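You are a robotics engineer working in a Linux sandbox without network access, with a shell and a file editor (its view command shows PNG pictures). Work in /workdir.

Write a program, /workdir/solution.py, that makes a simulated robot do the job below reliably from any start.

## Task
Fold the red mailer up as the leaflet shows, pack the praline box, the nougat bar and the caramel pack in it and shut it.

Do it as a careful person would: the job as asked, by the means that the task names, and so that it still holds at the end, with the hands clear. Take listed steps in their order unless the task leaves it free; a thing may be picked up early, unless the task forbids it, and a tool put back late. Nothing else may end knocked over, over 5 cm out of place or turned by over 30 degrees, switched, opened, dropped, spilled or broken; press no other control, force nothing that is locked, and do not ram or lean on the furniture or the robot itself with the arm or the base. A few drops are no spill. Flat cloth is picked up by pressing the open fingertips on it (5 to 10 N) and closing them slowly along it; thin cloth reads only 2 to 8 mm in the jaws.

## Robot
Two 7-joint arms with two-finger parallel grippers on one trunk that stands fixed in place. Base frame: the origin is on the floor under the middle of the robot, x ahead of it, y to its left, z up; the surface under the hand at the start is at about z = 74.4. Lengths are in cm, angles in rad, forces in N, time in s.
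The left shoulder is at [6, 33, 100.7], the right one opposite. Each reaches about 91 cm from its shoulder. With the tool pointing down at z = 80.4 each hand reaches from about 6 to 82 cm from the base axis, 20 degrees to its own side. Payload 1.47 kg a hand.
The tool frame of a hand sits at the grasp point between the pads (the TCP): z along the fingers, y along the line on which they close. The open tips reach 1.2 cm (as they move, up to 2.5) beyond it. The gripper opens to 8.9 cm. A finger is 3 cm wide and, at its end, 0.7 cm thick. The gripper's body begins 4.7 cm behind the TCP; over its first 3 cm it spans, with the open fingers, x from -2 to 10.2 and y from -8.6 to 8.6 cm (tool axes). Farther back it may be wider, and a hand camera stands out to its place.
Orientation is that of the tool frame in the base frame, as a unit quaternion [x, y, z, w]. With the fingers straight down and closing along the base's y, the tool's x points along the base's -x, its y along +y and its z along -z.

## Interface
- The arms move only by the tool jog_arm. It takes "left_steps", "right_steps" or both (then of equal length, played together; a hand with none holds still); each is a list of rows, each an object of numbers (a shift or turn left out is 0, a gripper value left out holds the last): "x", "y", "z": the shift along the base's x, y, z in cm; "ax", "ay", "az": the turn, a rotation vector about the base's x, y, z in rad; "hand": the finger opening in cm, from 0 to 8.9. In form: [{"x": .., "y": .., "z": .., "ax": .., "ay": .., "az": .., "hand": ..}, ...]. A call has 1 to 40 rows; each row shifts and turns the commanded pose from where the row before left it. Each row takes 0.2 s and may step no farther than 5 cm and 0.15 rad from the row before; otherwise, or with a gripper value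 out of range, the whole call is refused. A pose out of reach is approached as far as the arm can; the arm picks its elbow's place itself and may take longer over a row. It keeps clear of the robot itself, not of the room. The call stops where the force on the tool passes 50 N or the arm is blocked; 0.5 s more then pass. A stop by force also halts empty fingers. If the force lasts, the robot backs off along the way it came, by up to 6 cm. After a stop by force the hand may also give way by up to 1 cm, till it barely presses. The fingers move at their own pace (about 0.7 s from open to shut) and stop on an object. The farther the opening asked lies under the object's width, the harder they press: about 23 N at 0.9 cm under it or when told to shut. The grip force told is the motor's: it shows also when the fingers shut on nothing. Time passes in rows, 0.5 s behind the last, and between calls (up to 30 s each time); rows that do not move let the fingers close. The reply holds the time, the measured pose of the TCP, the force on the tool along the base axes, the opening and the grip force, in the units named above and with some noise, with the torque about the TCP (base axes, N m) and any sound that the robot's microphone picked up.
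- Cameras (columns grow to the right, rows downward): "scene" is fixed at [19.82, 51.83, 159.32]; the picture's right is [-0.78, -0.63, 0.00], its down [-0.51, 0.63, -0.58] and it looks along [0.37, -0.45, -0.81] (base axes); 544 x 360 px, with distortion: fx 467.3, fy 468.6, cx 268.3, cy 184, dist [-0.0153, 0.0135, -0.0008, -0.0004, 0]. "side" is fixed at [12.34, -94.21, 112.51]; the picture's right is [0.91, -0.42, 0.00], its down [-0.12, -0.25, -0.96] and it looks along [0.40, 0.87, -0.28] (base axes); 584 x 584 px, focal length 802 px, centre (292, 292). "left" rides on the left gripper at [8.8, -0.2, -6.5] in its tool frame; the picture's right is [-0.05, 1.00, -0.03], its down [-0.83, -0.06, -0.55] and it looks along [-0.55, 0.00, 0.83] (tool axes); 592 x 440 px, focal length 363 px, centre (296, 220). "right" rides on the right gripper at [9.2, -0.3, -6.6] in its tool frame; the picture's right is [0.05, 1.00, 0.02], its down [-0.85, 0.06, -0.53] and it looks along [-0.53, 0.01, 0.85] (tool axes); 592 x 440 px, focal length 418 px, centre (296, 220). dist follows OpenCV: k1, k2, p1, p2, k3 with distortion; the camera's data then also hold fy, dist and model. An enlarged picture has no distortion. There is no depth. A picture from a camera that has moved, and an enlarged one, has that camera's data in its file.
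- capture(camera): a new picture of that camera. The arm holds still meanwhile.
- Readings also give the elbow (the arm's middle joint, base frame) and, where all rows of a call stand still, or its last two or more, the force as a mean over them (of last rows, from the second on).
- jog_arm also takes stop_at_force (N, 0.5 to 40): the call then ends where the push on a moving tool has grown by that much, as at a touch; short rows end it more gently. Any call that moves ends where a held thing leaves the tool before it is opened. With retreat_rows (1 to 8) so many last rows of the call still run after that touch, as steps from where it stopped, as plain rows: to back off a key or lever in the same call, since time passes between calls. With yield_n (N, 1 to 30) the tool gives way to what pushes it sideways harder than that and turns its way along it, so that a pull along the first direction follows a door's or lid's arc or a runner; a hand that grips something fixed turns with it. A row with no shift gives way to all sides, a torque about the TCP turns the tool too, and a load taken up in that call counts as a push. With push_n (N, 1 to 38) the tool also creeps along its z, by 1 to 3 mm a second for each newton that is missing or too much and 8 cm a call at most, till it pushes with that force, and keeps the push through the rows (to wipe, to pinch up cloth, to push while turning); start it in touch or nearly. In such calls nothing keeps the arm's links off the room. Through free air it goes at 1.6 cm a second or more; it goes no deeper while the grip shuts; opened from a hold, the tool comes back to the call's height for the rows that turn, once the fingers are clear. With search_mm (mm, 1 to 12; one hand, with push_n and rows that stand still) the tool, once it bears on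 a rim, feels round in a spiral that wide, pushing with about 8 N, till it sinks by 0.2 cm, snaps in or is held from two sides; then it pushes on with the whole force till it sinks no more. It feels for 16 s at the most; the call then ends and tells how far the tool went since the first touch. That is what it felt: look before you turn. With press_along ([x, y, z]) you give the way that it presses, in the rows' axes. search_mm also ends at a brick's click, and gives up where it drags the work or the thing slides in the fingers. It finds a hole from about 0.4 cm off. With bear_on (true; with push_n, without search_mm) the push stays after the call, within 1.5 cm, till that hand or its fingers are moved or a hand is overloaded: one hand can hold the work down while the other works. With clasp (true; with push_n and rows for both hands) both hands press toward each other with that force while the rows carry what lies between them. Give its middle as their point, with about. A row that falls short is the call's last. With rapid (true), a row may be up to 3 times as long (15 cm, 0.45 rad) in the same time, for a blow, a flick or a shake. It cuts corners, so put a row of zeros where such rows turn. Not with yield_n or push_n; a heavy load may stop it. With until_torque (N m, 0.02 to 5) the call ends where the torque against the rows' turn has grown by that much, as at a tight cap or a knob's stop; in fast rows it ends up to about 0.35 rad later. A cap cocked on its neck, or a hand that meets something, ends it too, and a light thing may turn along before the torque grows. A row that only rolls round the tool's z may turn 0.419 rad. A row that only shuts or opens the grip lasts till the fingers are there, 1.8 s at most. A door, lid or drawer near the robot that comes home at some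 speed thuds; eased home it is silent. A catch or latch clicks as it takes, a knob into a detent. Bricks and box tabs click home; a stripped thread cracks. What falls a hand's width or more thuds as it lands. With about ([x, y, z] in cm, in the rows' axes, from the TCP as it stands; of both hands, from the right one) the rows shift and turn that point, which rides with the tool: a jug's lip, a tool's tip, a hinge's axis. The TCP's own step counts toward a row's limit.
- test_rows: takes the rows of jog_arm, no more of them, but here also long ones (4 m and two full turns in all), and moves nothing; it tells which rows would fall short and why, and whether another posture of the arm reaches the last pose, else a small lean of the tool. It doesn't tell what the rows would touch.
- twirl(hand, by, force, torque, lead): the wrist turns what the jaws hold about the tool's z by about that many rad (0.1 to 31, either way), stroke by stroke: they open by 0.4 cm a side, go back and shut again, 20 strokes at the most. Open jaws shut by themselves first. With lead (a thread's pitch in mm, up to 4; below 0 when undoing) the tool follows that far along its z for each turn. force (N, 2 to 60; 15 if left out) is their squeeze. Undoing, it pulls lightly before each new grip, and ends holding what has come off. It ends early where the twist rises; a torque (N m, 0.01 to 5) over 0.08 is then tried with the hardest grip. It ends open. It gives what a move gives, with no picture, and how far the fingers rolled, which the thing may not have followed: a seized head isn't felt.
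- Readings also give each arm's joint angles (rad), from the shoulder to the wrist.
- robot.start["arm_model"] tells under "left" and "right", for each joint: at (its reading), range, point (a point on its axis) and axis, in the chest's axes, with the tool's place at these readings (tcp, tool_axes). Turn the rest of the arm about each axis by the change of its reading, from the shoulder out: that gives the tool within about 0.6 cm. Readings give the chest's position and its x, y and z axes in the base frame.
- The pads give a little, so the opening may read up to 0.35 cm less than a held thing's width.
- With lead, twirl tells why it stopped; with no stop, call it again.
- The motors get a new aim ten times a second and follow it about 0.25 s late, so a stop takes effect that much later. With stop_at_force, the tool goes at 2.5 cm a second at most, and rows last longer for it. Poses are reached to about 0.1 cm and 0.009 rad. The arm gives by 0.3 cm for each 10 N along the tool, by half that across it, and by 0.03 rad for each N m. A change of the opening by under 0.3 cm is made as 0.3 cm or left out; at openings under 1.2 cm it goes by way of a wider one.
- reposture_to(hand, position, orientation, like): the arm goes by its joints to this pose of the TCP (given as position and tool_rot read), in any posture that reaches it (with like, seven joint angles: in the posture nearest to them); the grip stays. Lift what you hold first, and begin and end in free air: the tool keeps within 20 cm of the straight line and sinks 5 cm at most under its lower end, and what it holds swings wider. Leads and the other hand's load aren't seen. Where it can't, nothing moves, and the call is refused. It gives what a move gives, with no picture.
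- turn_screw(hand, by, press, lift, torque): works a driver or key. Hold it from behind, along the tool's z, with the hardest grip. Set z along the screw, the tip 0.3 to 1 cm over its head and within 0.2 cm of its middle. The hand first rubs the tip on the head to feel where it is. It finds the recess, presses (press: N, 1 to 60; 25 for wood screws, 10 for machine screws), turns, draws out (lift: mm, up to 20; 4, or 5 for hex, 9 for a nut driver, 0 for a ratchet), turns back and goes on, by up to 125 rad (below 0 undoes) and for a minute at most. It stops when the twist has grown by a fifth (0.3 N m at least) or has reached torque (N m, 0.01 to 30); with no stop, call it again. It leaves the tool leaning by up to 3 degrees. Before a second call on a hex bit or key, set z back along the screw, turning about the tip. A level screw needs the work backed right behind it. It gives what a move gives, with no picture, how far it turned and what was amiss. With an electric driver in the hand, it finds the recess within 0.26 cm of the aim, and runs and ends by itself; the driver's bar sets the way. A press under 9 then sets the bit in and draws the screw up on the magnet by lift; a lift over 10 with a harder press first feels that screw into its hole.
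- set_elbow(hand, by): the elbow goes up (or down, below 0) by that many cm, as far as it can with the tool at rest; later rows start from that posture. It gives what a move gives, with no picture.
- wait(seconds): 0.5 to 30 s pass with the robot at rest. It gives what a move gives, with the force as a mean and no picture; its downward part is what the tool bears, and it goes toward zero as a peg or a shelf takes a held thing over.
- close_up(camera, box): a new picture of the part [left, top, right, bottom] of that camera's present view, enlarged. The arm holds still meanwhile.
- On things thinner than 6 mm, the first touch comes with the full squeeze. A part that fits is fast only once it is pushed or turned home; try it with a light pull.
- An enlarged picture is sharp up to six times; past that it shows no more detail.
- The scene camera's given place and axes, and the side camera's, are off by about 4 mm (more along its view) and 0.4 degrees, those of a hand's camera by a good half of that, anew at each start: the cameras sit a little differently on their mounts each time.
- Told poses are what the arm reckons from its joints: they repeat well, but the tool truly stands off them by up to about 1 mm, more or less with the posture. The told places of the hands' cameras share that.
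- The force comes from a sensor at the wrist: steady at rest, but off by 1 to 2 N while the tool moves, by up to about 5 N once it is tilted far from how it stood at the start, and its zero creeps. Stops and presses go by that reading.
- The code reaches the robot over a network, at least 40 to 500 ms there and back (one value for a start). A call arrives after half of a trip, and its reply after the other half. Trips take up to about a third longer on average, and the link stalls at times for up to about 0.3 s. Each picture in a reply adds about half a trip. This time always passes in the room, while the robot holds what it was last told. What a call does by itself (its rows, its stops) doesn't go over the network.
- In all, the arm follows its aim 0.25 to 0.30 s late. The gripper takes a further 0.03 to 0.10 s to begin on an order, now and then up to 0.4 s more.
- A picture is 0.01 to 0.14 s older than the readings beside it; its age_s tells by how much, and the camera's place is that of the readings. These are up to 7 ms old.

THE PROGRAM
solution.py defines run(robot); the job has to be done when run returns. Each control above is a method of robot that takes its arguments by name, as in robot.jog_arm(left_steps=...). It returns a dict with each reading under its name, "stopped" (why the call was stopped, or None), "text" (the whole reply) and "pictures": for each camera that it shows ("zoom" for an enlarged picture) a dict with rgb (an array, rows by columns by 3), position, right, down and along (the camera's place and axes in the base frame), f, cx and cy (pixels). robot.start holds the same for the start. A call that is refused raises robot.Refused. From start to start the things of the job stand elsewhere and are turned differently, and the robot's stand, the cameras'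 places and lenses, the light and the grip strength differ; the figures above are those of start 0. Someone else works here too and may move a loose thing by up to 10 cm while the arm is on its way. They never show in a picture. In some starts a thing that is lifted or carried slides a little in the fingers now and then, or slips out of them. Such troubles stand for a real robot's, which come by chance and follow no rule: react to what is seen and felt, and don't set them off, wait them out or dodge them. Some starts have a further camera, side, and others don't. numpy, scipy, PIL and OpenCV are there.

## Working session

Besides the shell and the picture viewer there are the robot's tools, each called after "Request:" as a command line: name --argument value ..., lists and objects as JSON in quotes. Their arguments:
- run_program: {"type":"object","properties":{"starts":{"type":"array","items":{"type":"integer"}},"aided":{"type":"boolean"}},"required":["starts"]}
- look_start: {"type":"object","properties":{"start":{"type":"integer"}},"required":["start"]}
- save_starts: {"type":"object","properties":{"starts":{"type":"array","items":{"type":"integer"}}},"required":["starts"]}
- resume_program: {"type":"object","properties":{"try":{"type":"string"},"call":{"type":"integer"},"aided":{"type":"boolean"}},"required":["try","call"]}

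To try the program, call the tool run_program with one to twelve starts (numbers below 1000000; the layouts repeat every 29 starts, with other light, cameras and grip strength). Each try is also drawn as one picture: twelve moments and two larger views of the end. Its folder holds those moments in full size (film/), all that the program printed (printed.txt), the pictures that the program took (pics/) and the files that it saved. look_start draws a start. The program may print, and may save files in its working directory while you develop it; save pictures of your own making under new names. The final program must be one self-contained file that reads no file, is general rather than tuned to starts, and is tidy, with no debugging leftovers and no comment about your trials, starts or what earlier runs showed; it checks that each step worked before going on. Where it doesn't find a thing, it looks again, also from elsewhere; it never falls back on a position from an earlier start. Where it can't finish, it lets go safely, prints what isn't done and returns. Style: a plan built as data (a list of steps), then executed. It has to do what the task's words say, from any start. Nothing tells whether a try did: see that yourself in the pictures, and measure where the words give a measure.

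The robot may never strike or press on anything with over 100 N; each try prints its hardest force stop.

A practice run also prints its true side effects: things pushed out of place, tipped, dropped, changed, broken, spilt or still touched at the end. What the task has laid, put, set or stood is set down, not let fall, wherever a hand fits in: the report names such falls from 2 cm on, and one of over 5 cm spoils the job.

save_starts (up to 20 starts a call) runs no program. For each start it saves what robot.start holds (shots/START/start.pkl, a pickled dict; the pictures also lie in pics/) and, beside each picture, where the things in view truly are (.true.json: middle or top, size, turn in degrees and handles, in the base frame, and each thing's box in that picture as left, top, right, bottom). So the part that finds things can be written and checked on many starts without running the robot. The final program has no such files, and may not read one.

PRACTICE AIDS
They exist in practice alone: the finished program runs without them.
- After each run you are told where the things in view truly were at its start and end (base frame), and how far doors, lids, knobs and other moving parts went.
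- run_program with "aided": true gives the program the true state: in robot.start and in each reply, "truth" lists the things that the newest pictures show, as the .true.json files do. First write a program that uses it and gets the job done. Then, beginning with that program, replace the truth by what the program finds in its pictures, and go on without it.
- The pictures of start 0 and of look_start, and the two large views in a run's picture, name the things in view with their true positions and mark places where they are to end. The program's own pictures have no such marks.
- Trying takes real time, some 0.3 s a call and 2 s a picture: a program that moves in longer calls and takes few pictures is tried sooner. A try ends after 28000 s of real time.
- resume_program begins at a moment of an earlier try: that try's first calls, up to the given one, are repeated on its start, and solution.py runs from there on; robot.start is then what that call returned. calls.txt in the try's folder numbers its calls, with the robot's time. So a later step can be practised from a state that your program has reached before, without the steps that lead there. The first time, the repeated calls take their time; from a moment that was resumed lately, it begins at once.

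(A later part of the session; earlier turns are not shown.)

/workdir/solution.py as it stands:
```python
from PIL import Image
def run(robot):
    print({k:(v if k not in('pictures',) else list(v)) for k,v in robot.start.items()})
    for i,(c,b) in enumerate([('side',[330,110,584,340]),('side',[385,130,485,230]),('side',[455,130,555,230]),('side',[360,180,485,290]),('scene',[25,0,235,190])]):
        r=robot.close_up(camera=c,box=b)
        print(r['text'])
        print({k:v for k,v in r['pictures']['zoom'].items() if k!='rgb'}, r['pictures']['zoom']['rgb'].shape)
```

View /workdir/runs/002_start0/pics/001_zoom.png

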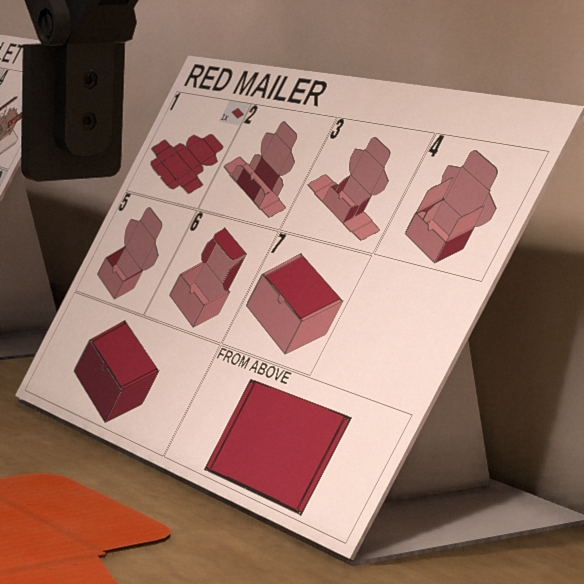

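View /workdir/runs/002_start0/pics/002_zoom.png

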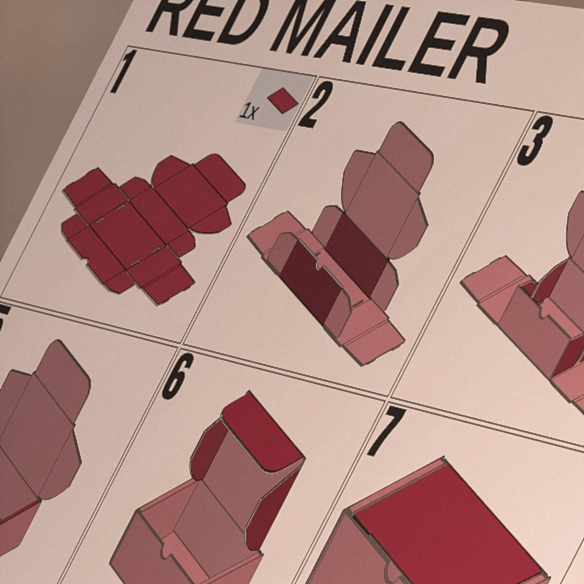

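View /workdir/runs/002_start0/pics/003_zoom.png

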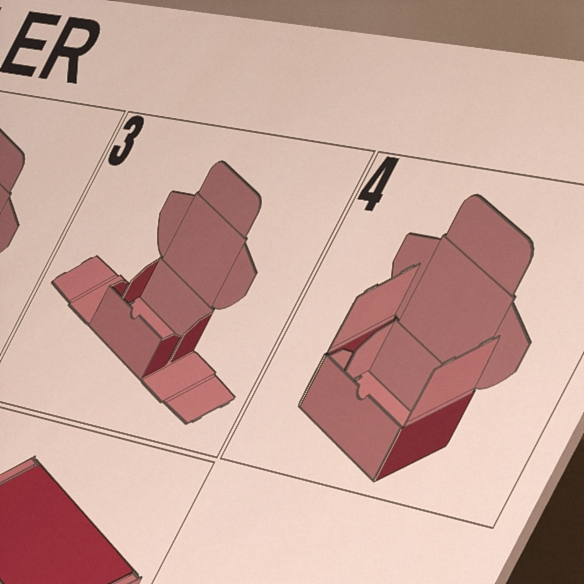

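View /workdir/runs/002_start0/pics/004_zoom.png

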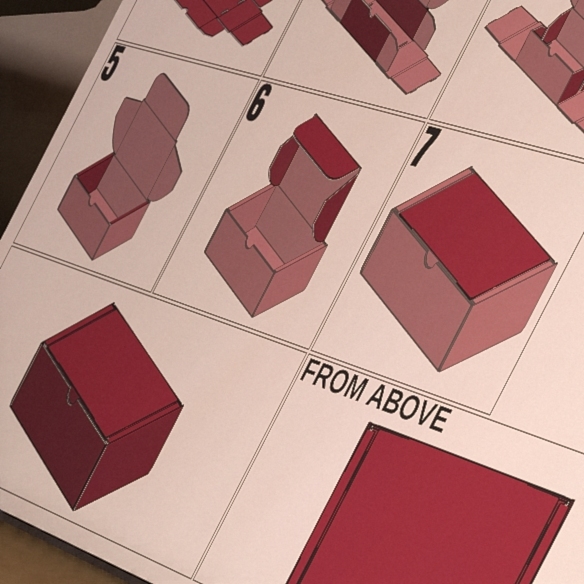

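View /workdir/runs/002_start0/film.png

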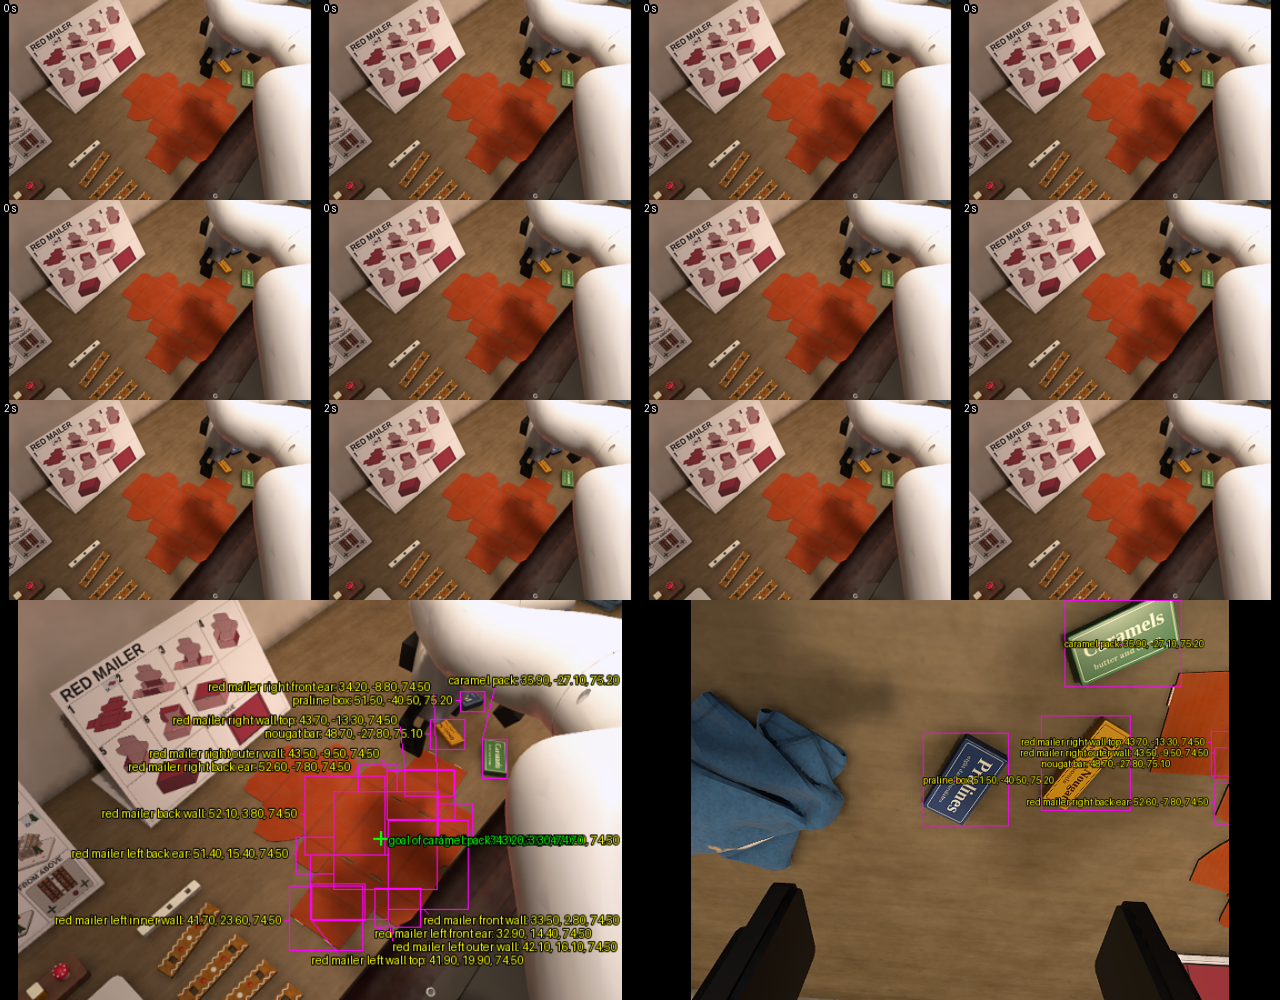

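```bash
cd /workdir; cat > /tmp/a.py <<'E'
import pickle, json, glob, numpy as np
from PIL import Image
ims=[]
for s in range(15):
    d=pickle.load(open(f'shots/{s}/start.pkl','rb'))
    T={}
    for f in glob.glob(f'shots/{s}/pics/*.true.json'):
        for t in json.load(open(f))['things']: T[t['name']]=t
    print(s, d['left_position'], d['right_position'], {k:(v['rgb'].shape, v['f']) for k,v in d['pictures'].items()}, d['pictures']['scene']['position'])
    for n in ['red mailer','red mailer inside','praline box','nougat bar','caramel pack']:
        t=T.get(n)
        if t: print('   ',n,t.get('centre',t.get('top')),t['size'],t['yaw'])
    print('   ',[n[11:] for n in T if n.startswith('red mailer ')])
    ims.append(Image.fromarray(d['pictures']['scene']['rgb']).resize((480,318)))
W=Image.new('RGB',(480*4,318*4))
for i,im in enumerate(ims): W.paste(im,(480*(i%4),318*(i//4)))
W.save('/tmp/m.png')
E
python3 /tmp/a.py
```

```text
0 [38.93, 4.27, 108.53] [40.09, -40.83, 105.69] {'scene': ((360, 544, 3), 467.3), 'right': ((440, 592, 3), 418.1), 'left': ((440, 592, 3), 363.2), 'side': ((584, 584, 3), 802.3)} [ 19.82  51.83 159.32]
    red mailer [42.8, 3.3, 74.5] [18.6, 11.8, 0.3] -87.0
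    red mailer inside [43.2, 3.3, 74.7] [14.2, 9.1] -87.0
    praline box [51.5, -40.5, 75.2] [9.8, 5.3, 1.7] -27.0
    nougat bar [48.7, -27.8, 75.1] [10.6, 3.3, 1.5] -26.0
    caramel pack [35.9, -27.1, 75.2] [8.9, 4.8, 1.6] 119.0
    ['inside', 'front wall', 'left front ear', 'left outer wall', 'back wall', 'right front ear', 'right outer wall', 'left wall top', 'left back ear', 'right wall top', 'right back ear', 'left inner wall']
1 [45.12, 10.26, 105.15] [40.31, -22.7, 104.08] {'scene': ((360, 544, 3), 493.4), 'right': ((440, 592, 3), 454.7), 'left': ((440, 592, 3), 371.1), 'side': ((584, 584, 3), 802.3)} [ 19.44  66.24 147.95]
    red mailer [34.1, 10.9, 74.7] [18.6, 11.8, 0.3] -120.0
    red mailer inside [34.4, 10.7, 74.8] [14.2, 9.1] -120.0
    praline box [35.2, -31.4, 75.3] [10.1, 5.4, 1.6] 97.0
    nougat bar [24.6, -20.0, 75.4] [11.2, 3.5, 1.7] 69.0
    caramel pack [48.3, -24.3, 75.3] [8.7, 4.7, 1.6] 127.0
    ['inside', 'back wall', 'left back ear', 'lid', 'left lid wing', 'left outer wall', 'right lid wing', 'left wall top', 'right back ear', 'left inner wall', 'tuck flap', 'front wall']
2 [41.81, 19.87, 105.05] [45.85, -22.53, 103.8] {'scene': ((360, 544, 3), 348.9), 'right': ((440, 592, 3), 378.7), 'left': ((440, 592, 3), 373.4), 'side': ((584, 584, 3), 802.3)} [ 26.03  67.87 151.94]
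    red mailer [40.9, 18.4, 74.5] [18.6, 11.8, 0.3] -90.0
    red mailer inside [41.3, 18.4, 74.6] [14.2, 9.1] -90.0
    praline box [37.1, -18.7, 75.1] [10.3, 5.5, 1.6] 132.0
    nougat bar [48.2, -23.3, 75.1] [11.8, 3.6, 1.5] -150.0
    caramel pack [63.7, -15.8, 75.1] [8.9, 4.8, 1.6] 79.0
    ['inside', 'back wall', 'front wall', 'left outer wall', 'left back ear', 'right outer wall', 'left front ear', 'left wall top', 'right back ear', 'right front ear', 'lid', 'right wall top']
3 [44.61, 12.38, 98.8] [57.12, -29.68, 100.01] {'scene': ((360, 544, 3), 478.9), 'right': ((440, 592, 3), 423.6), 'left': ((440, 592, 3), 427.8), 'side': ((584, 584, 3), 604.5)} [ -9.82 -42.81 139.76]
    red mailer [49.6, 13.0, 73.8] [18.6, 11.8, 0.3] -78.0
    red mailer inside [50.0, 13.0, 74.0] [14.2, 9.1] -78.0
    praline box [60.7, -12.6, 74.5] [9.3, 5.0, 1.6] -121.0
    nougat bar [59.7, -27.4, 74.5] [10.9, 3.4, 1.7] 31.0
    caramel pack [37.2, -17.5, 74.4] [7.9, 4.3, 1.6] 102.0
    ['inside', 'front wall', 'left front ear', 'right front ear', 'left outer wall', 'right outer wall', 'back wall', 'left wall top', 'right wall top', 'left back ear', 'right back ear', 'left inner wall']
4 [42.01, 19.52, 108.67] [44.91, -11.07, 100.97] {'scene': ((360, 544, 3), 384.9), 'right': ((440, 592, 3), 372.3), 'left': ((440, 592, 3), 431.6), 'side': ((584, 584, 3), 572.8)} [ 38.21  71.94 154.97]
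    red mailer [56.7, 24.1, 74.5] [18.6, 11.8, 0.3] -137.0
    red mailer inside [57.0, 23.8, 74.7] [14.2, 9.1] -137.0
    praline box [46.6, -4.7, 75.2] [9.3, 5.0, 1.6] 89.0
    nougat bar [72.8, -9.4, 75.1] [11.2, 3.5, 1.5] -125.0
    caramel pack [54.9, -19.4, 75.1] [8.4, 4.5, 1.5] 171.0
    ['inside', 'right inner wall', 'right front ear', 'right lid wing', 'right outer wall', 'right back ear', 'right wall top', 'front wall', 'back wall', 'lid', 'left front ear', 'tuck flap']
5 [45.49, 25.46, 101.37] [43.35, -16.21, 103.99] {'scene': ((360, 544, 3), 508.4), 'right': ((440, 592, 3), 359.0), 'left': ((440, 592, 3), 449.7), 'side': ((584, 584, 3), 664.9)} [ 28.61 -54.78 191.53]
    red mailer [44.7, 23.1, 73.3] [18.6, 11.8, 0.3] -105.0
    red mailer inside [45.1, 23.0, 73.4] [14.2, 9.1] -105.0
    praline box [59.1, -11.1, 74.0] [9.8, 5.3, 1.7] -81.0
    nougat bar [67.8, -13.1, 73.9] [10.4, 3.2, 1.6] -107.0
    caramel pack [41.7, -13.4, 73.9] [8.2, 4.4, 1.6] -79.0
    ['inside', 'back wall', 'front wall', 'left outer wall', 'left back ear', 'left front ear', 'left wall top', 'right outer wall', 'right back ear', 'right front ear', 'left inner wall', 'lid']
6 [43.2, 16.59, 105.31] [43.57, -15.69, 99.97] {'scene': ((360, 544, 3), 498.4), 'right': ((440, 592, 3), 434.6), 'left': ((440, 592, 3), 363.2), 'side': ((584, 584, 3), 500.0)} [ 17.68  89.23 184.16]
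    red mailer [44.1, 17.1, 74.1] [18.6, 11.8, 0.3] -90.0
    red mailer inside [44.5, 17.1, 74.3] [14.2, 9.1] -90.0
    praline box [58.4, -10.4, 74.9] [9.3, 5.0, 1.8] -49.0
    nougat bar [51.7, -18.9, 74.7] [10.9, 3.4, 1.5] 2.0
    caramel pack [35.3, -3.4, 74.9] [9.2, 5.0, 1.7] -73.0
    ['inside', 'right inner wall', 'right wall top', 'front wall', 'right outer wall', 'back wall', 'left outer wall', 'right front ear', 'left front ear', 'right back ear', 'left back ear', 'left wall top']
7 [46.36, 26.5, 96.46] [44.79, -11.6, 98.95] {'scene': ((360, 544, 3), 498.4), 'right': ((440, 592, 3), 438.4), 'left': ((440, 592, 3), 389.1), 'side': ((584, 584, 3), 802.3)} [ 20.53 107.76 169.56]
    red mailer [48.7, 26.7, 73.2] [18.6, 11.8, 0.3] -82.0
    red mailer inside [49.1, 26.7, 73.4] [14.2, 9.1] -82.0
    praline box [47.1, -16.4, 74.0] [10.6, 5.8, 1.8] -89.0
    nougat bar [62.8, 4.1, 73.9] [10.4, 3.2, 1.7] 7.0
    caramel pack [73.6, -7.8, 73.9] [8.4, 4.6, 1.7] 136.0
    ['inside', 'front wall', 'back wall', 'left outer wall', 'right outer wall', 'left front ear', 'right front ear', 'left back ear', 'right back ear', 'left wall top', 'right wall top', 'left inner wall']
8 [44.57, 12.15, 101.05] [43.14, -16.95, 101.2] {'scene': ((360, 544, 3), 430.7), 'right': ((440, 592, 3), 423.3), 'left': ((440, 592, 3), 421.9), 'side': ((584, 584, 3), 621.2)} [ 35.84  64.05 160.74]
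    red mailer [51.7, 10.4, 74.6] [18.6, 11.8, 0.3] -93.0
    red mailer inside [52.1, 10.4, 74.7] [14.2, 9.1] -93.0
    praline box [38.9, -9.1, 75.2] [9.9, 5.3, 1.6] -106.0
    nougat bar [50.5, -26.7, 75.2] [10.9, 3.4, 1.7] -151.0
    caramel pack [65.0, -13.4, 75.3] [8.5, 4.6, 1.7] 83.0
    ['inside', 'front wall', 'left front ear', 'right inner wall', 'right front ear', 'left outer wall', 'right wall top', 'right outer wall', 'back wall', 'left wall top', 'left back ear', 'left inner wall']
9 [45.04, 28.7, 100.9] [44.61, -12.29, 101.94] {'scene': ((360, 544, 3), 415.8), 'right': ((440, 592, 3), 372.6), 'left': ((440, 592, 3), 386.6), 'side': ((584, 584, 3), 652.0)} [ 74.09 -58.62 144.52]
    red mailer [43.8, 24.8, 74.6] [18.6, 11.8, 0.3] -71.0
    red mailer inside [44.2, 25.0, 74.7] [14.2, 9.1] -71.0
    praline box [62.9, -10.2, 75.2] [10.3, 5.5, 1.6] -171.0
    nougat bar [42.9, -5.2, 75.2] [10.6, 3.3, 1.6] -174.0
    caramel pack [37.4, -23.4, 75.2] [8.3, 4.5, 1.6] -169.0
    ['inside', 'back wall', 'left outer wall', 'left back ear', 'front wall', 'left wall top', 'left front ear', 'right outer wall', 'right back ear', 'lid', 'left inner wall', 'left lid wing']
10 [48.15, 34.04, 98.82] [46.0, -5.39, 104.44] {'scene': ((360, 544, 3), 415.4), 'right': ((440, 592, 3), 386.4), 'left': ((440, 592, 3), 399.7), 'side': ((584, 584, 3), 797.3)} [ 76.8  -23.89 158.18]
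    red mailer [37.6, 21.8, 73.4] [18.6, 11.8, 0.3] -87.0
    red mailer inside [38.0, 21.8, 73.5] [14.2, 9.1] -87.0
    praline box [36.0, -10.8, 74.1] [9.3, 5.0, 1.7] -85.0
    nougat bar [60.9, 0.9, 74.0] [10.9, 3.4, 1.5] 125.0
    caramel pack [45.7, -7.6, 74.1] [8.4, 4.5, 1.7] 80.0
    ['inside', 'left back ear', 'left lid wing', 'left outer wall', 'back wall', 'left wall top', 'lid', 'left inner wall', 'tuck flap', 'left front ear', 'right inner wall', 'right wall top']
11 [44.31, 23.19, 98.46] [42.7, -17.87, 102.47] {'scene': ((360, 544, 3), 451.6), 'right': ((440, 592, 3), 428.8), 'left': ((440, 592, 3), 375.3), 'side': ((584, 584, 3), 695.6)} [ 16.12  70.88 139.98]
    red mailer [47.9, 18.8, 74.5] [18.6, 11.8, 0.3] -93.0
    red mailer inside [48.3, 18.8, 74.6] [14.2, 9.1] -93.0
    praline box [46.0, -26.8, 75.2] [10.6, 5.7, 1.7] 165.0
    nougat bar [68.4, -2.7, 75.2] [11.3, 3.5, 1.6] -82.0
    caramel pack [55.5, -12.3, 75.1] [8.2, 4.5, 1.5] -72.0
    ['inside', 'front wall', 'left front ear', 'left outer wall', 'left wall top', 'back wall', 'left back ear', 'left inner wall', 'right front ear', 'right outer wall', 'right back ear', 'right wall top']
12 [45.28, 28.29, 99.02] [56.03, -19.69, 97.77] {'scene': ((360, 544, 3), 450.4), 'right': ((440, 592, 3), 359.3), 'left': ((440, 592, 3), 439.1), 'side': ((584, 584, 3), 658.9)} [ 11.38 -40.65 156.14]
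    red mailer [34.3, 18.2, 74.8] [18.6, 11.8, 0.3] -87.0
    red mailer inside [34.7, 18.2, 75.0] [14.2, 9.1] -87.0
    praline box [51.4, -15.2, 75.5] [9.9, 5.3, 1.6] 44.0
    nougat bar [37.4, -12.7, 75.4] [10.3, 3.2, 1.5] 76.0
    caramel pack [50.8, -0.5, 75.4] [8.1, 4.4, 1.6] -3.0
    ['inside', 'left back ear', 'left lid wing', 'back wall', 'lid', 'left outer wall', 'left wall top', 'left inner wall', 'tuck flap', 'left front ear', 'right back ear', 'right lid wing']
13 [38.94, 25.04, 105.68] [43.78, -14.92, 102.54] {'scene': ((360, 544, 3), 493.4), 'right': ((440, 592, 3), 404.9), 'left': ((440, 592, 3), 405.1), 'side': ((584, 584, 3), 542.6)} [ 13.93 100.31 167.51]
    red mailer [52.0, 21.2, 74.4] [18.6, 11.8, 0.3] -92.0
    red mailer inside [52.4, 21.2, 74.5] [14.2, 9.1] -92.0
    praline box [45.1, -19.2, 75.1] [10.0, 5.4, 1.7] 54.0
    nougat bar [70.5, -15.1, 75.0] [11.8, 3.6, 1.5] -138.0
    caramel pack [67.4, -3.7, 75.0] [8.5, 4.6, 1.6] -66.0
    ['inside', 'front wall', 'left front ear', 'right inner wall', 'right front ear', 'right wall top', 'left outer wall', 'left wall top', 'right outer wall', 'left inner wall', 'back wall', 'left back ear']
14 [44.75, 11.74, 99.46] [41.82, -19.86, 106.92] {'scene': ((360, 544, 3), 442.2), 'right': ((440, 592, 3), 399.3), 'left': ((440, 592, 3), 387.0), 'side': ((584, 584, 3), 793.8)} [ 23.03  68.83 150.69]
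    red mailer [36.1, 13.7, 74.6] [18.6, 11.8, 0.3] -112.0
    red mailer inside [36.4, 13.5, 74.8] [14.2, 9.1] -112.0
    praline box [29.7, -34.5, 75.4] [9.5, 5.1, 1.8] -36.0
    nougat bar [44.9, -24.4, 75.3] [11.7, 3.6, 1.6] 84.0
    caramel pack [51.7, -12.7, 75.3] [8.1, 4.4, 1.6] 26.0
    ['inside', 'back wall', 'lid', 'left back ear', 'right back ear', 'left lid wing', 'left outer wall', 'right lid wing', 'right outer wall', 'left wall top', 'front wall', 'tuck flap']
```

View /tmp/m.png

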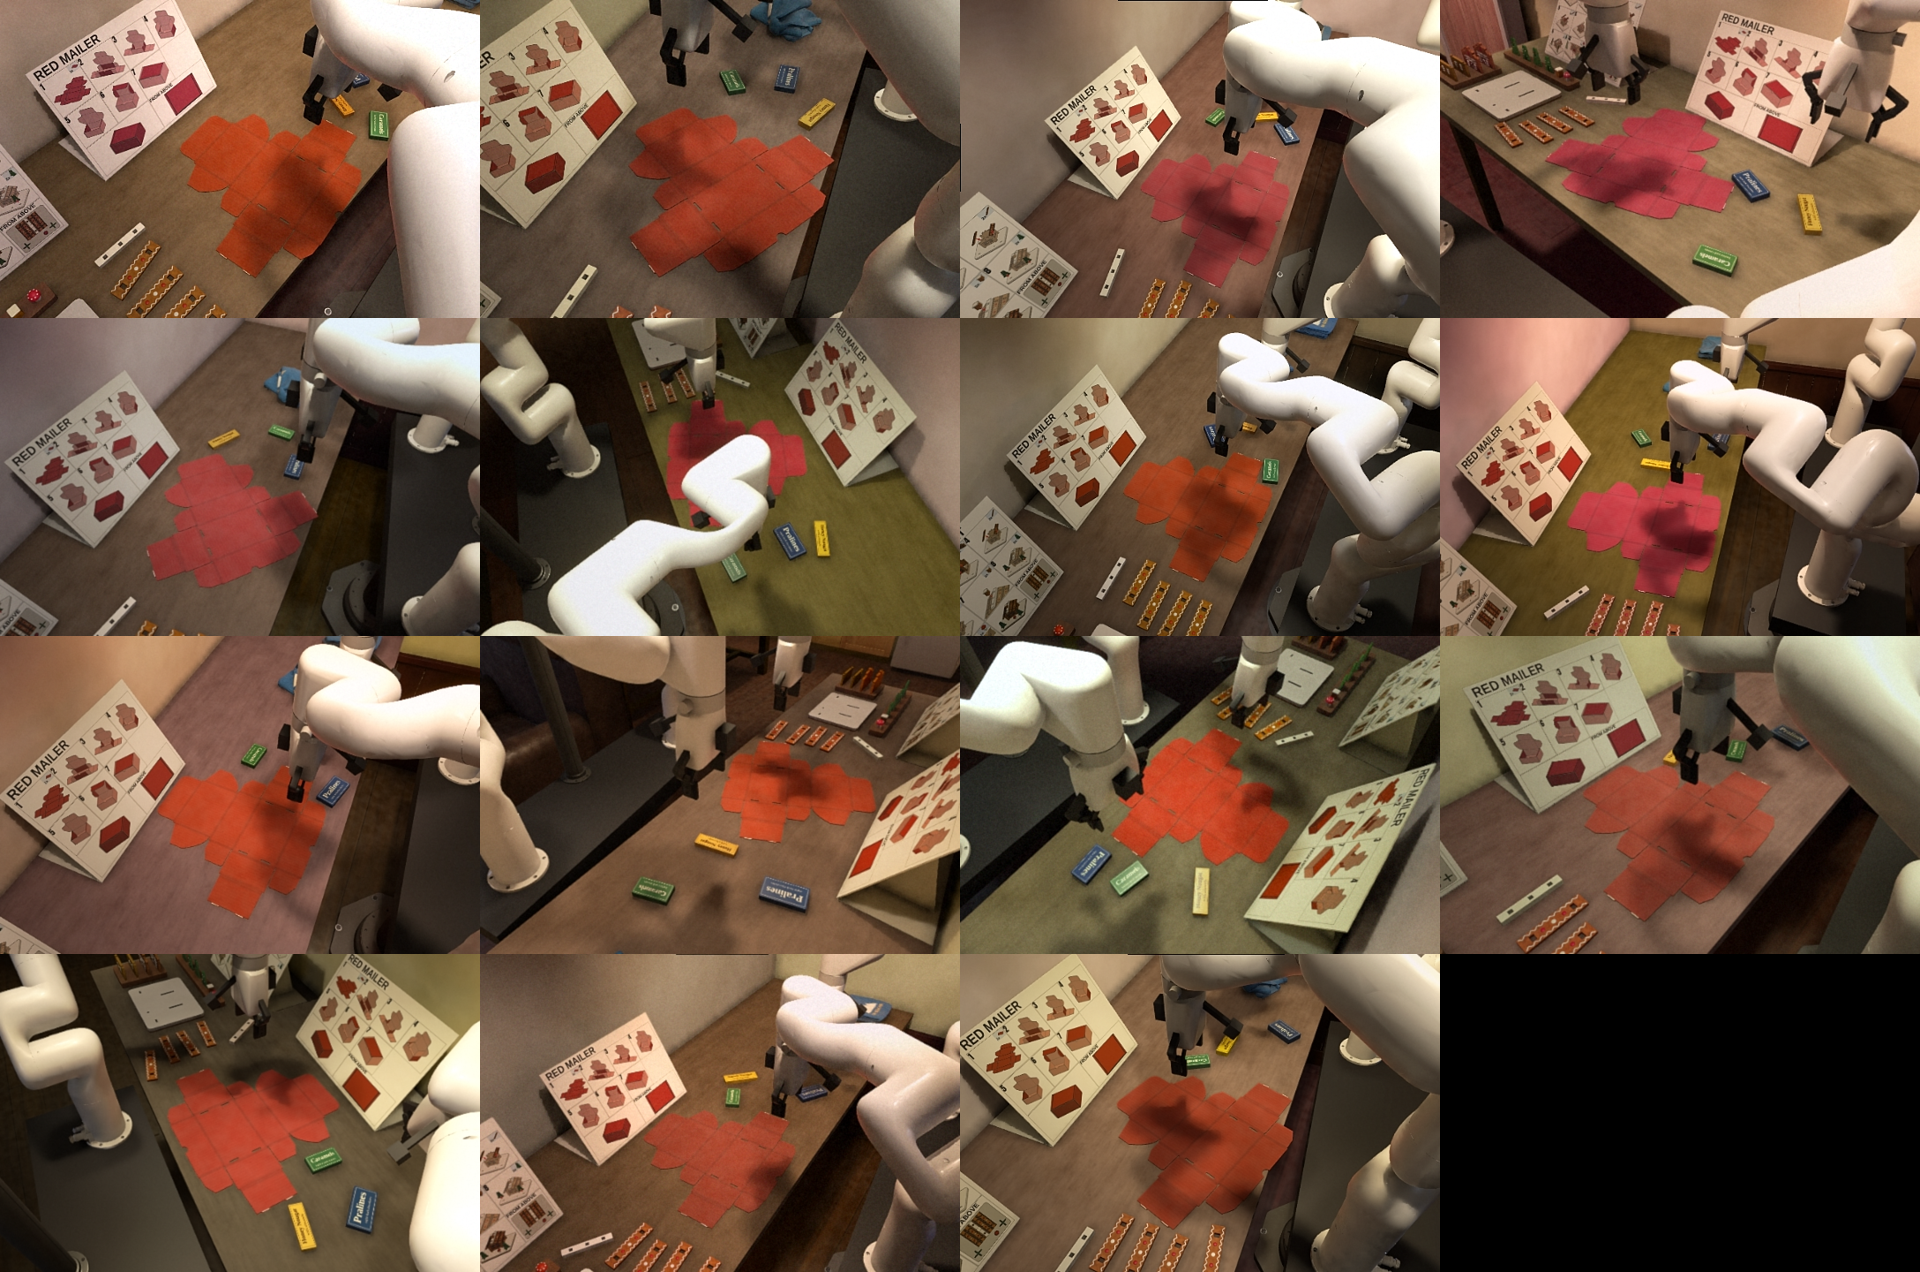

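```bash
cd /workdir; mkdir -p dev; cat > dev/geo.py <<'E'
import pickle, json, glob, numpy as np, collections
np.set_printoptions(precision=2,suppress=True)
A=collections.defaultdict(lambda:collections.defaultdict(list))
for s in range(15):
    T={}
    for f in glob.glob(f'shots/{s}/pics/*.true.json'):
        for t in json.load(open(f))['things']: T[t['name']]=t
    m=T['red mailer']; c=np.array(m['centre']); 
    d=np.array(T['red mailer left wall top']['centre'])-c if 'red mailer left wall top' in T else c-np.array(T['red mailer right wall top']['centre'])
    a=np.arctan2(d[1],d[0])-np.pi/2
    R=np.array([[np.cos(a),np.sin(a),0],[-np.sin(a),np.cos(a),0],[0,0,1]])
    for n,t in T.items():
        if 'pivot' in t:
            A[n]['c'].append(R@(t['centre']-c)); A[n]['p'].append(R@(t['pivot']-c)); A[n]['a'].append(R@t['axis']); A[n]['now'].append([t['now']]);A[n]['so'].append(t['shut_open'])
            if 'handles' in t: A[n]['h'].append(R@(t['handles'][0]-c))
for n in sorted(A):
    print(n,len(A[n]['c']),{k:np.mean(v,0) for k,v in A[n].items()}, np.max(np.abs(A[n]['now'])))
E
python3 dev/geo.py | sed 's/array//g'
cat > dev/ortho.py <<'E'
import pickle,sys,json,glob,numpy as np,cv2
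from PIL import Image
def proj(p,P):
    d=P-p['position']; x=d@p['right'];y=d@p['down'];z=d@p['along']
    x=x/z;y=y/z
    if 'dist' in p:
        k1,k2,p1,p2,k3=p['dist']; r=x*x+y*y; g=1+k1*r+k2*r*r+k3*r**3
        x,y=x*g+2*p1*x*y+p2*(r+2*x*x),y*g+p1*(r+2*y*y)+2*p2*x*y
    return p['cx']+p['f']*x,p['cy']+p.get('fy',p['f'])*y
if __name__=='__main__':
  ims=[]
  for s in range(15):
    d=pickle.load(open(f'shots/{s}/start.pkl','rb'))
    T={}
    for f in glob.glob(f'shots/{s}/pics/*.true.json'):
        for t in json.load(open(f))['things']: T[t['name']]=t
    m=T['red mailer']; c=np.array(m['centre']);a=np.radians(m['yaw']+90)
    U,V=np.meshgrid(np.arange(55,-35,-.25),np.arange(45,-50,-.25),indexing='ij')
    P=c+np.stack([U*np.cos(a)-V*np.sin(a),U*np.sin(a)+V*np.cos(a),0*U],-1)
    p=d['pictures']['scene']
    x,y=proj(p,P)
    ims.append(cv2.remap(p['rgb'],x.astype('f4'),y.astype('f4'),cv2.INTER_LINEAR))
  Image.fromarray(np.vstack([np.hstack(ims[i*5:i*5+5]) for i in range(3)])).save('/tmp/m.png')
E
python3 dev/ortho.py
```

```text
red mailer back wall 15 {'c': ([ 9.37, -0.01,  0.  ]), 'p': ([ 5.9 , -0.02,  0.  ]), 'a': ([-0., -1.,  0.]), 'now': ([0.]), 'so': ([90.,  0.])} 0.0
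red mailer front wall 13 {'c': ([-9.33,  0.02,  0.  ]), 'p': ([-5.9 ,  0.01,  0.  ]), 'a': ([0., 1., 0.]), 'now': ([0.]), 'so': ([90.,  0.])} 0.0
red mailer left back ear 14 {'c': ([ 9.22, 11.61,  0.  ]), 'p': ([9.44, 8.97, 0.  ]), 'a': ([ 1., -0.,  0.]), 'now': ([0.]), 'so': ([90.,  0.]), 'h': ([ 8.84, 13.66,  0.  ])} 0.0
red mailer left front ear 13 {'c': ([-9.22, 11.62,  0.  ]), 'p': ([-9.41,  8.99,  0.  ]), 'a': ([ 1., -0.,  0.]), 'now': ([0.]), 'so': ([90.,  0.]), 'h': ([-8.82, 13.68,  0.  ])} 0.0
red mailer left inner wall 11 {'c': ([ 0.01, 20.32,  0.  ]), 'p': ([ 0.01, 16.92,  0.  ]), 'a': ([ 1., -0.,  0.]), 'now': ([0.]), 'so': ([90.,  0.]), 'h': ([ 0.02, 22.95,  0.  ])} 0.0
red mailer left lid wing 5 {'c': ([18.55, 10.76,  0.  ]), 'p': ([18.37,  8.2 ,  0.  ]), 'a': ([ 1., -0.,  0.]), 'now': ([0.]), 'so': ([90.,  0.]), 'h': ([19.7 , 13.39,  0.  ])} 0.0
red mailer left outer wall 14 {'c': ([ 0.02, 12.81,  0.  ]), 'p': ([0.  , 9.31, 0.  ]), 'a': ([ 1., -0.,  0.]), 'now': ([0.]), 'so': ([90.,  0.])} 0.0
red mailer left wall top 14 {'c': ([ 0.  , 16.57,  0.  ]), 'p': ([ 0.  , 16.21,  0.  ]), 'a': ([ 1., -0.,  0.]), 'now': ([0.]), 'so': ([90.,  0.])} 0.0
red mailer lid 8 {'c': ([18.54, -0.02,  0.  ]), 'p': ([12.81, -0.03,  0.  ]), 'a': ([ 0., -1.,  0.]), 'now': ([0.]), 'so': ([90.,  0.])} 0.0
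red mailer right back ear 12 {'c': ([  9.22, -11.66,   0.  ]), 'p': ([ 9.44, -9.01,  0.  ]), 'a': ([-1., -0.,  0.]), 'now': ([0.]), 'so': ([90.,  0.]), 'h': ([  8.84, -13.7 ,   0.  ])} 0.0
red mailer right front ear 10 {'c': ([ -9.25, -11.63,   0.  ]), 'p': ([-9.45, -8.98,  0.  ]), 'a': ([-1.,  0.,  0.]), 'now': ([0.]), 'so': ([90.,  0.]), 'h': ([ -8.84, -13.68,   0.  ])} 0.0
red mailer right inner wall 5 {'c': ([ -0.03, -20.35,   0.  ]), 'p': ([ -0.02, -16.93,   0.  ]), 'a': ([-1.,  0.,  0.]), 'now': ([0.]), 'so': ([90.,  0.]), 'h': ([ -0.03, -22.95,   0.  ])} 0.0
red mailer right lid wing 4 {'c': ([ 18.55, -10.81,   0.  ]), 'p': ([18.37, -8.22,  0.  ]), 'a': ([-1.,  0.,  0.]), 'now': ([0.]), 'so': ([90.,  0.]), 'h': ([ 19.72, -13.42,   0.  ])} 0.0
red mailer right outer wall 12 {'c': ([ -0.01, -12.81,   0.  ]), 'p': ([-0.03, -9.35,  0.  ]), 'a': ([-1.,  0.,  0.]), 'now': ([0.]), 'so': ([90.,  0.])} 0.0
red mailer right wall top 10 {'c': ([ -0.02, -16.61,   0.  ]), 'p': ([ -0.02, -16.25,   0.  ]), 'a': ([-1.,  0.,  0.]), 'now': ([0.]), 'so': ([90.,  0.])} 0.0
red mailer tuck flap 5 {'c': ([27.35, -0.02,  0.  ]), 'p': ([24.24, -0.04,  0.  ]), 'a': ([-0., -1.,  0.]), 'now': ([0.]), 'so': ([90.,  0.]), 'h': ([29.64, -0.01,  0.  ])} 0.0
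```

View /tmp/m.png

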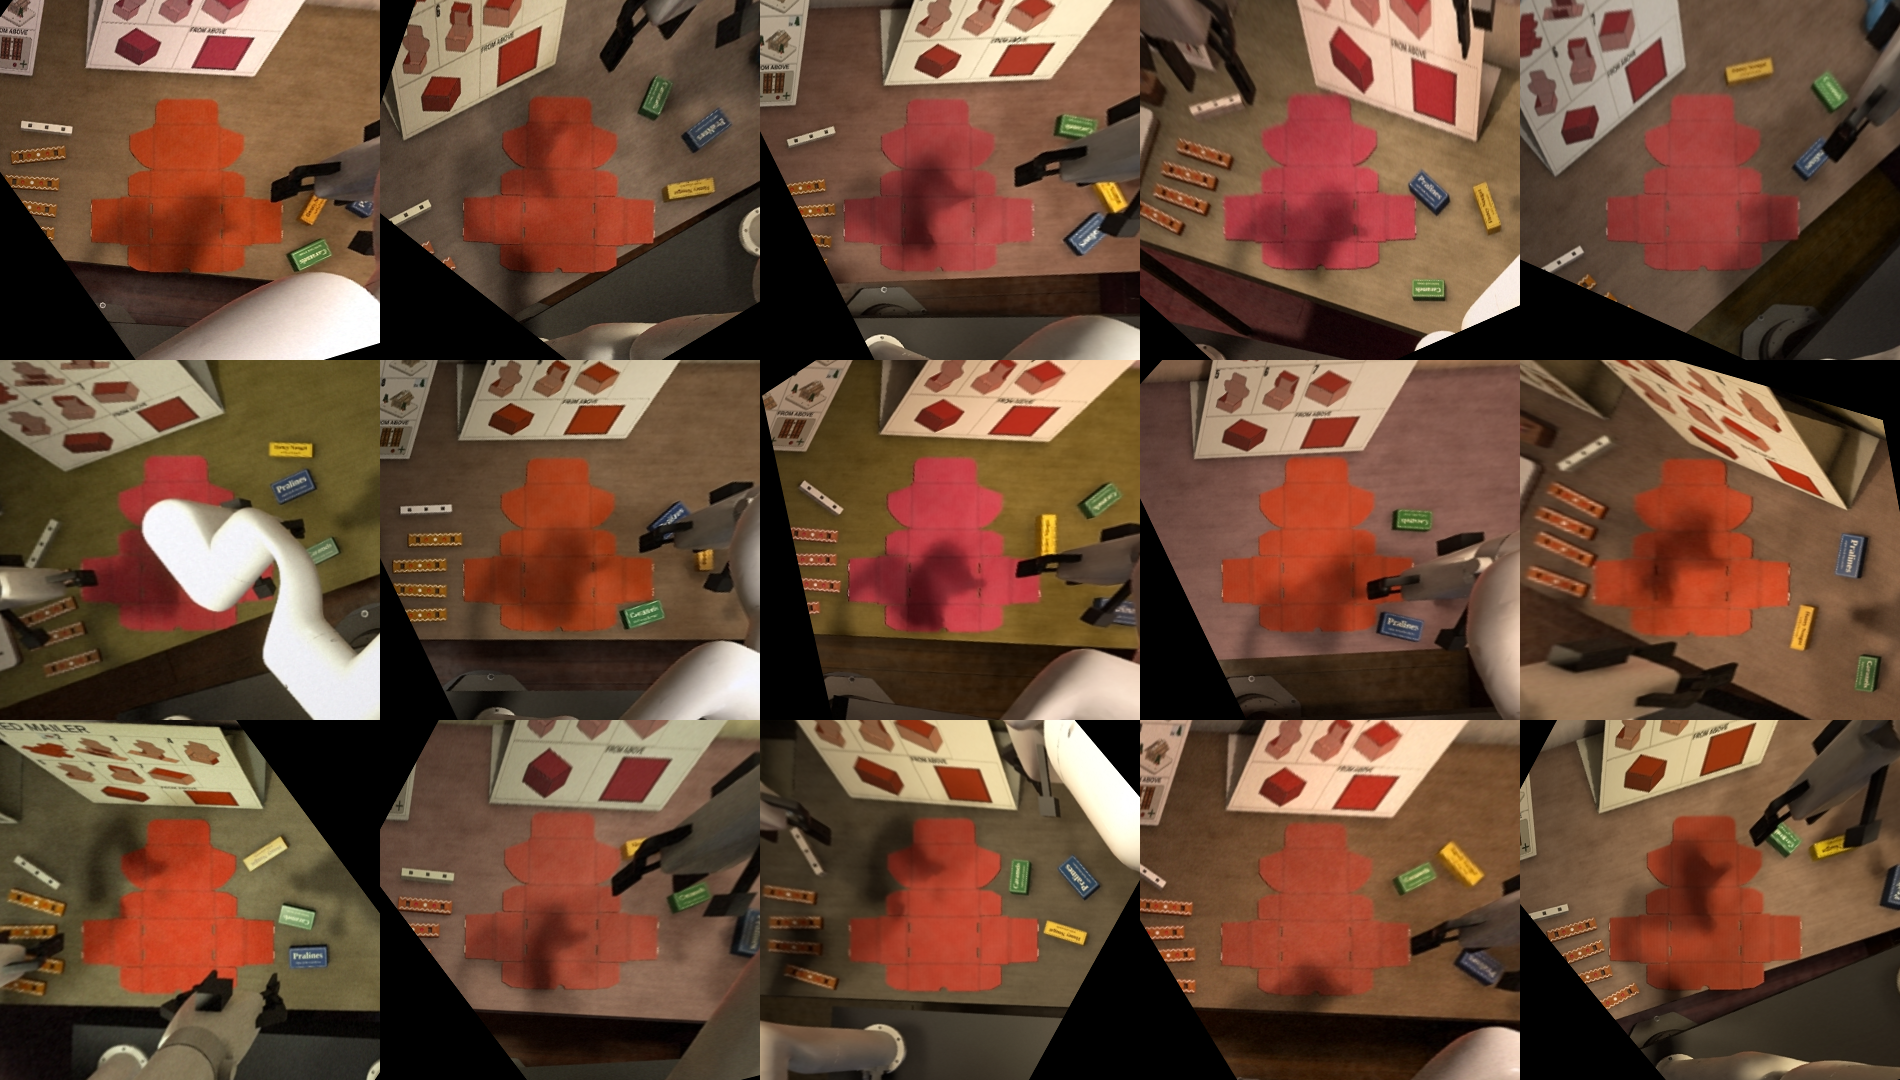

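```bash
cd /workdir; cat > dev/lib0.py <<'E'
import numpy as np, cv2, time, pickle
from scipy.spatial.transform import Rotation as Rot
from PIL import Image
np.set_printoptions(precision=2,suppress=True,linewidth=200)
def unit(v):
    v=np.asarray(v,float); return v/np.linalg.norm(v)
def frame(z,x):
    z=unit(z); x=np.asarray(x,float); x=unit(x-z*(x@z)); return np.column_stack([x,np.cross(z,x),z])
def rv(ax,deg): return Rot.from_rotvec(unit(ax)*np.radians(deg)).as_matrix()
U,V,W=np.eye(3)
class Bot:
    def __init__(s,robot):
        s.r=robot; s.last=robot.start; s.cmd={}; s.n=0
        for h in('left','right'): s.sync(h)
        s.O=np.zeros(3); s.B=np.eye(3)
    def meas(s,h): return np.array(s.last[h+'_position'],float),Rot.from_quat(s.last[h+'_tool_rot']).as_matrix()
    def sync(s,h): s.cmd[h]=s.meas(h)
    def setframe(s,o,deg): s.O=np.array(o,float); s.B=rv(W,deg)
    def loc(s,h): return s.B.T@(s.meas(h)[0]-s.O)
    def force(s,h): return s.B.T@np.array(s.last[h+'_wrist_force'])
    def rows(s,h,wps,step,turn):
        p,R=s.cmd[h]; out=[]
        for wp in wps:
            q=p if wp[0] is None else s.O+s.B@np.asarray(wp[0],float); Q=R if wp[1] is None else s.B@wp[1]
            w=Rot.from_matrix(Q@R.T).as_rotvec(); d=q-p
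            n=max(1,int(np.ceil(max(np.linalg.norm(d)/step,np.linalg.norm(w)/turn)-1e-6)))
            for i in range(n):
                row=dict(zip(('x','y','z','ax','ay','az'),map(float,np.r_[d,w]/n)))
                if len(wp)>2 and wp[2] is not None: row['hand']=float(wp[2])
                out.append(row)
            p,R=q,Q
        return out,(p,R)
    def go(s,left=None,right=None,step=3.,turn=.14,say=None,**kw):
        rows={};end={}
        for h,w in(('left',left),('right',right)):
            if w: rows[h],end[h]=s.rows(h,w,step,turn)
        n=max(map(len,rows.values()))
        for h in rows: rows[h]+=[{'x':0.}]*(n-len(rows[h]))
        for i in range(0,n,40):
            s.last=s.r.jog_arm(**{h+'_steps':rows[h][i:i+40] for h in rows},**kw)
            if s.last['stopped']: break
        for h in rows:
            s.cmd[h]=end[h]
            e=s.meas(h)[0]-end[h][0]; ea=np.degrees(Rot.from_matrix(s.meas(h)[1]@end[h][1].T).magnitude())
            if say or s.last['stopped'] or np.linalg.norm(e)>.4 or ea>2: print(say,h,'at',s.loc(h),'err',s.B.T@e,round(ea,1),'F',s.force(h),'w',s.last[h+'_width'],s.last['stopped'])
            if s.last['stopped'] or 'push_n' in kw or 'yield_n' in kw: s.sync(h)
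        extra=[l for l in s.last['text'].split('\n') if not l.startswith(('t:','left_','right_','chest'))]
        if extra: print('   ',extra)
        return s.last
    def repost(s,h,p,R,like=None):
        kw={} if like is None else {'like':[float(x) for x in like]}
        s.last=s.r.reposture_to(hand=h,position=[float(x) for x in s.O+s.B@np.asarray(p,float)],orientation=[float(x) for x in Rot.from_matrix(s.B@R).as_quat()],**kw)
        s.sync(h); print('repost',h,s.loc(h),s.last[h+'_joint angles'],s.last['stopped'])
    def snap(s,cam='side',at=(0,0,4),size=22,name=None):
        if cam in('side','scene'):
            p=s.cams[cam]; d=s.O+s.B@np.array(at,float)-p['position']; z=d@p['along']
            x=p['cx']+p['f']*(d@p['right'])/z; y=p['cy']+p['f']*(d@p['down'])/z; r=p['f']*size/z
            H,Wd=p['rgb'].shape[:2]; rx=r*Wd/H
            rep=s.r.close_up(camera=cam,box=[int(max(0,x-rx)),int(max(0,y-r)),int(min(Wd,x+rx)),int(min(H,y+r))]); pic=rep['pictures']['zoom']
        else:
            rep=s.r.capture(camera=cam); pic=rep['pictures'][cam]
        s.tell(rep,name); return pic
    def tell(s,rep,name=None):
        T={t['name']:t for t in rep.get('truth',[])}; s.T=T
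        if 'red mailer' in T:
            m=T['red mailer']; print('  #',name,m['centre'],m['yaw'],m['tilt'],' '.join(''.join(w[0] for w in n.split()[2:]).upper()+'=%.0f'%t['now'] for n,t in sorted(T.items()) if 'now' in t and 'mailer' in n))
    def truthframe(s,rep):
        T={t['name']:t for t in rep['truth']}; m=T['red mailer']; c=np.array(m['centre'])
        s.setframe([c[0],c[1],m['foot_top_z'][0]],m['yaw']+90)
def tip(p,R,g=None,off=2.45): return (np.asarray(p,float)-off*R[:,2],R,g)
E
cat > dev/e1.py <<'E'
def run(robot):
    b=Bot(robot); b.cams=robot.start['pictures']; b.truthframe(robot.start)
    D=frame(-W,-U)
    t=time.time()
    Rl=frame([-.55,0,-.83],-U)
    r=b.go(left=[((2,0,40),Rl,8.9)],say='up'); print(r.keys(), list(r['pictures']), time.time()-t); print(r['text'])
    pics=[b.snap('left')]
    for p in [(-4,0,22),(-2,12,16),(14,0,22),(22,0,22)]:
        b.go(left=[(p,Rl,8.9)],say='look'); pics.append(b.snap('left'))
    pickle.dump(pics,open('tops.pkl','wb'))
    Rs=rv(W,65)@D
    b.go(left=[((0,0,10),Rs,8.9)],say='show')
    b.snap('side',(0,0,15),12)
    b.go(left=[(None,None,0)],say='shut')
    b.snap('side',(0,0,15),12)
    b.go(left=[((0,0,10),rv(W,-25)@D,0)],say='show')
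    b.snap('side',(0,0,15),12)
    b.go(left=[((0,0,4),D,0)],say='above')
    b.go(left=[((0,0,2),D,0)],step=.1,stop_at_force=3,say='touch')
    b.go(left=[(None,None)],say='stay')
    b.go(left=[(None,None)],say='stay')
    b.go(left=[((0,0,5),D,0),((12,20,5),D),((12,20,3.5),D)],say='above')
    b.go(left=[((12,20,2),D,0)],step=.1,stop_at_force=3,say='touch')
    for i in range(3):
        b.go(left=[(b.B.T@(b.cmd['left'][0]-b.O)-W*.1,None)],say='deeper')
    b.go(left=[(None,None)],say='stay')
    b.go(left=[((12,20,8),D)],say='above')
    print(time.time()-t)
E
cat dev/lib0.py dev/e1.py > solution.py
```

```text
(no output)
```

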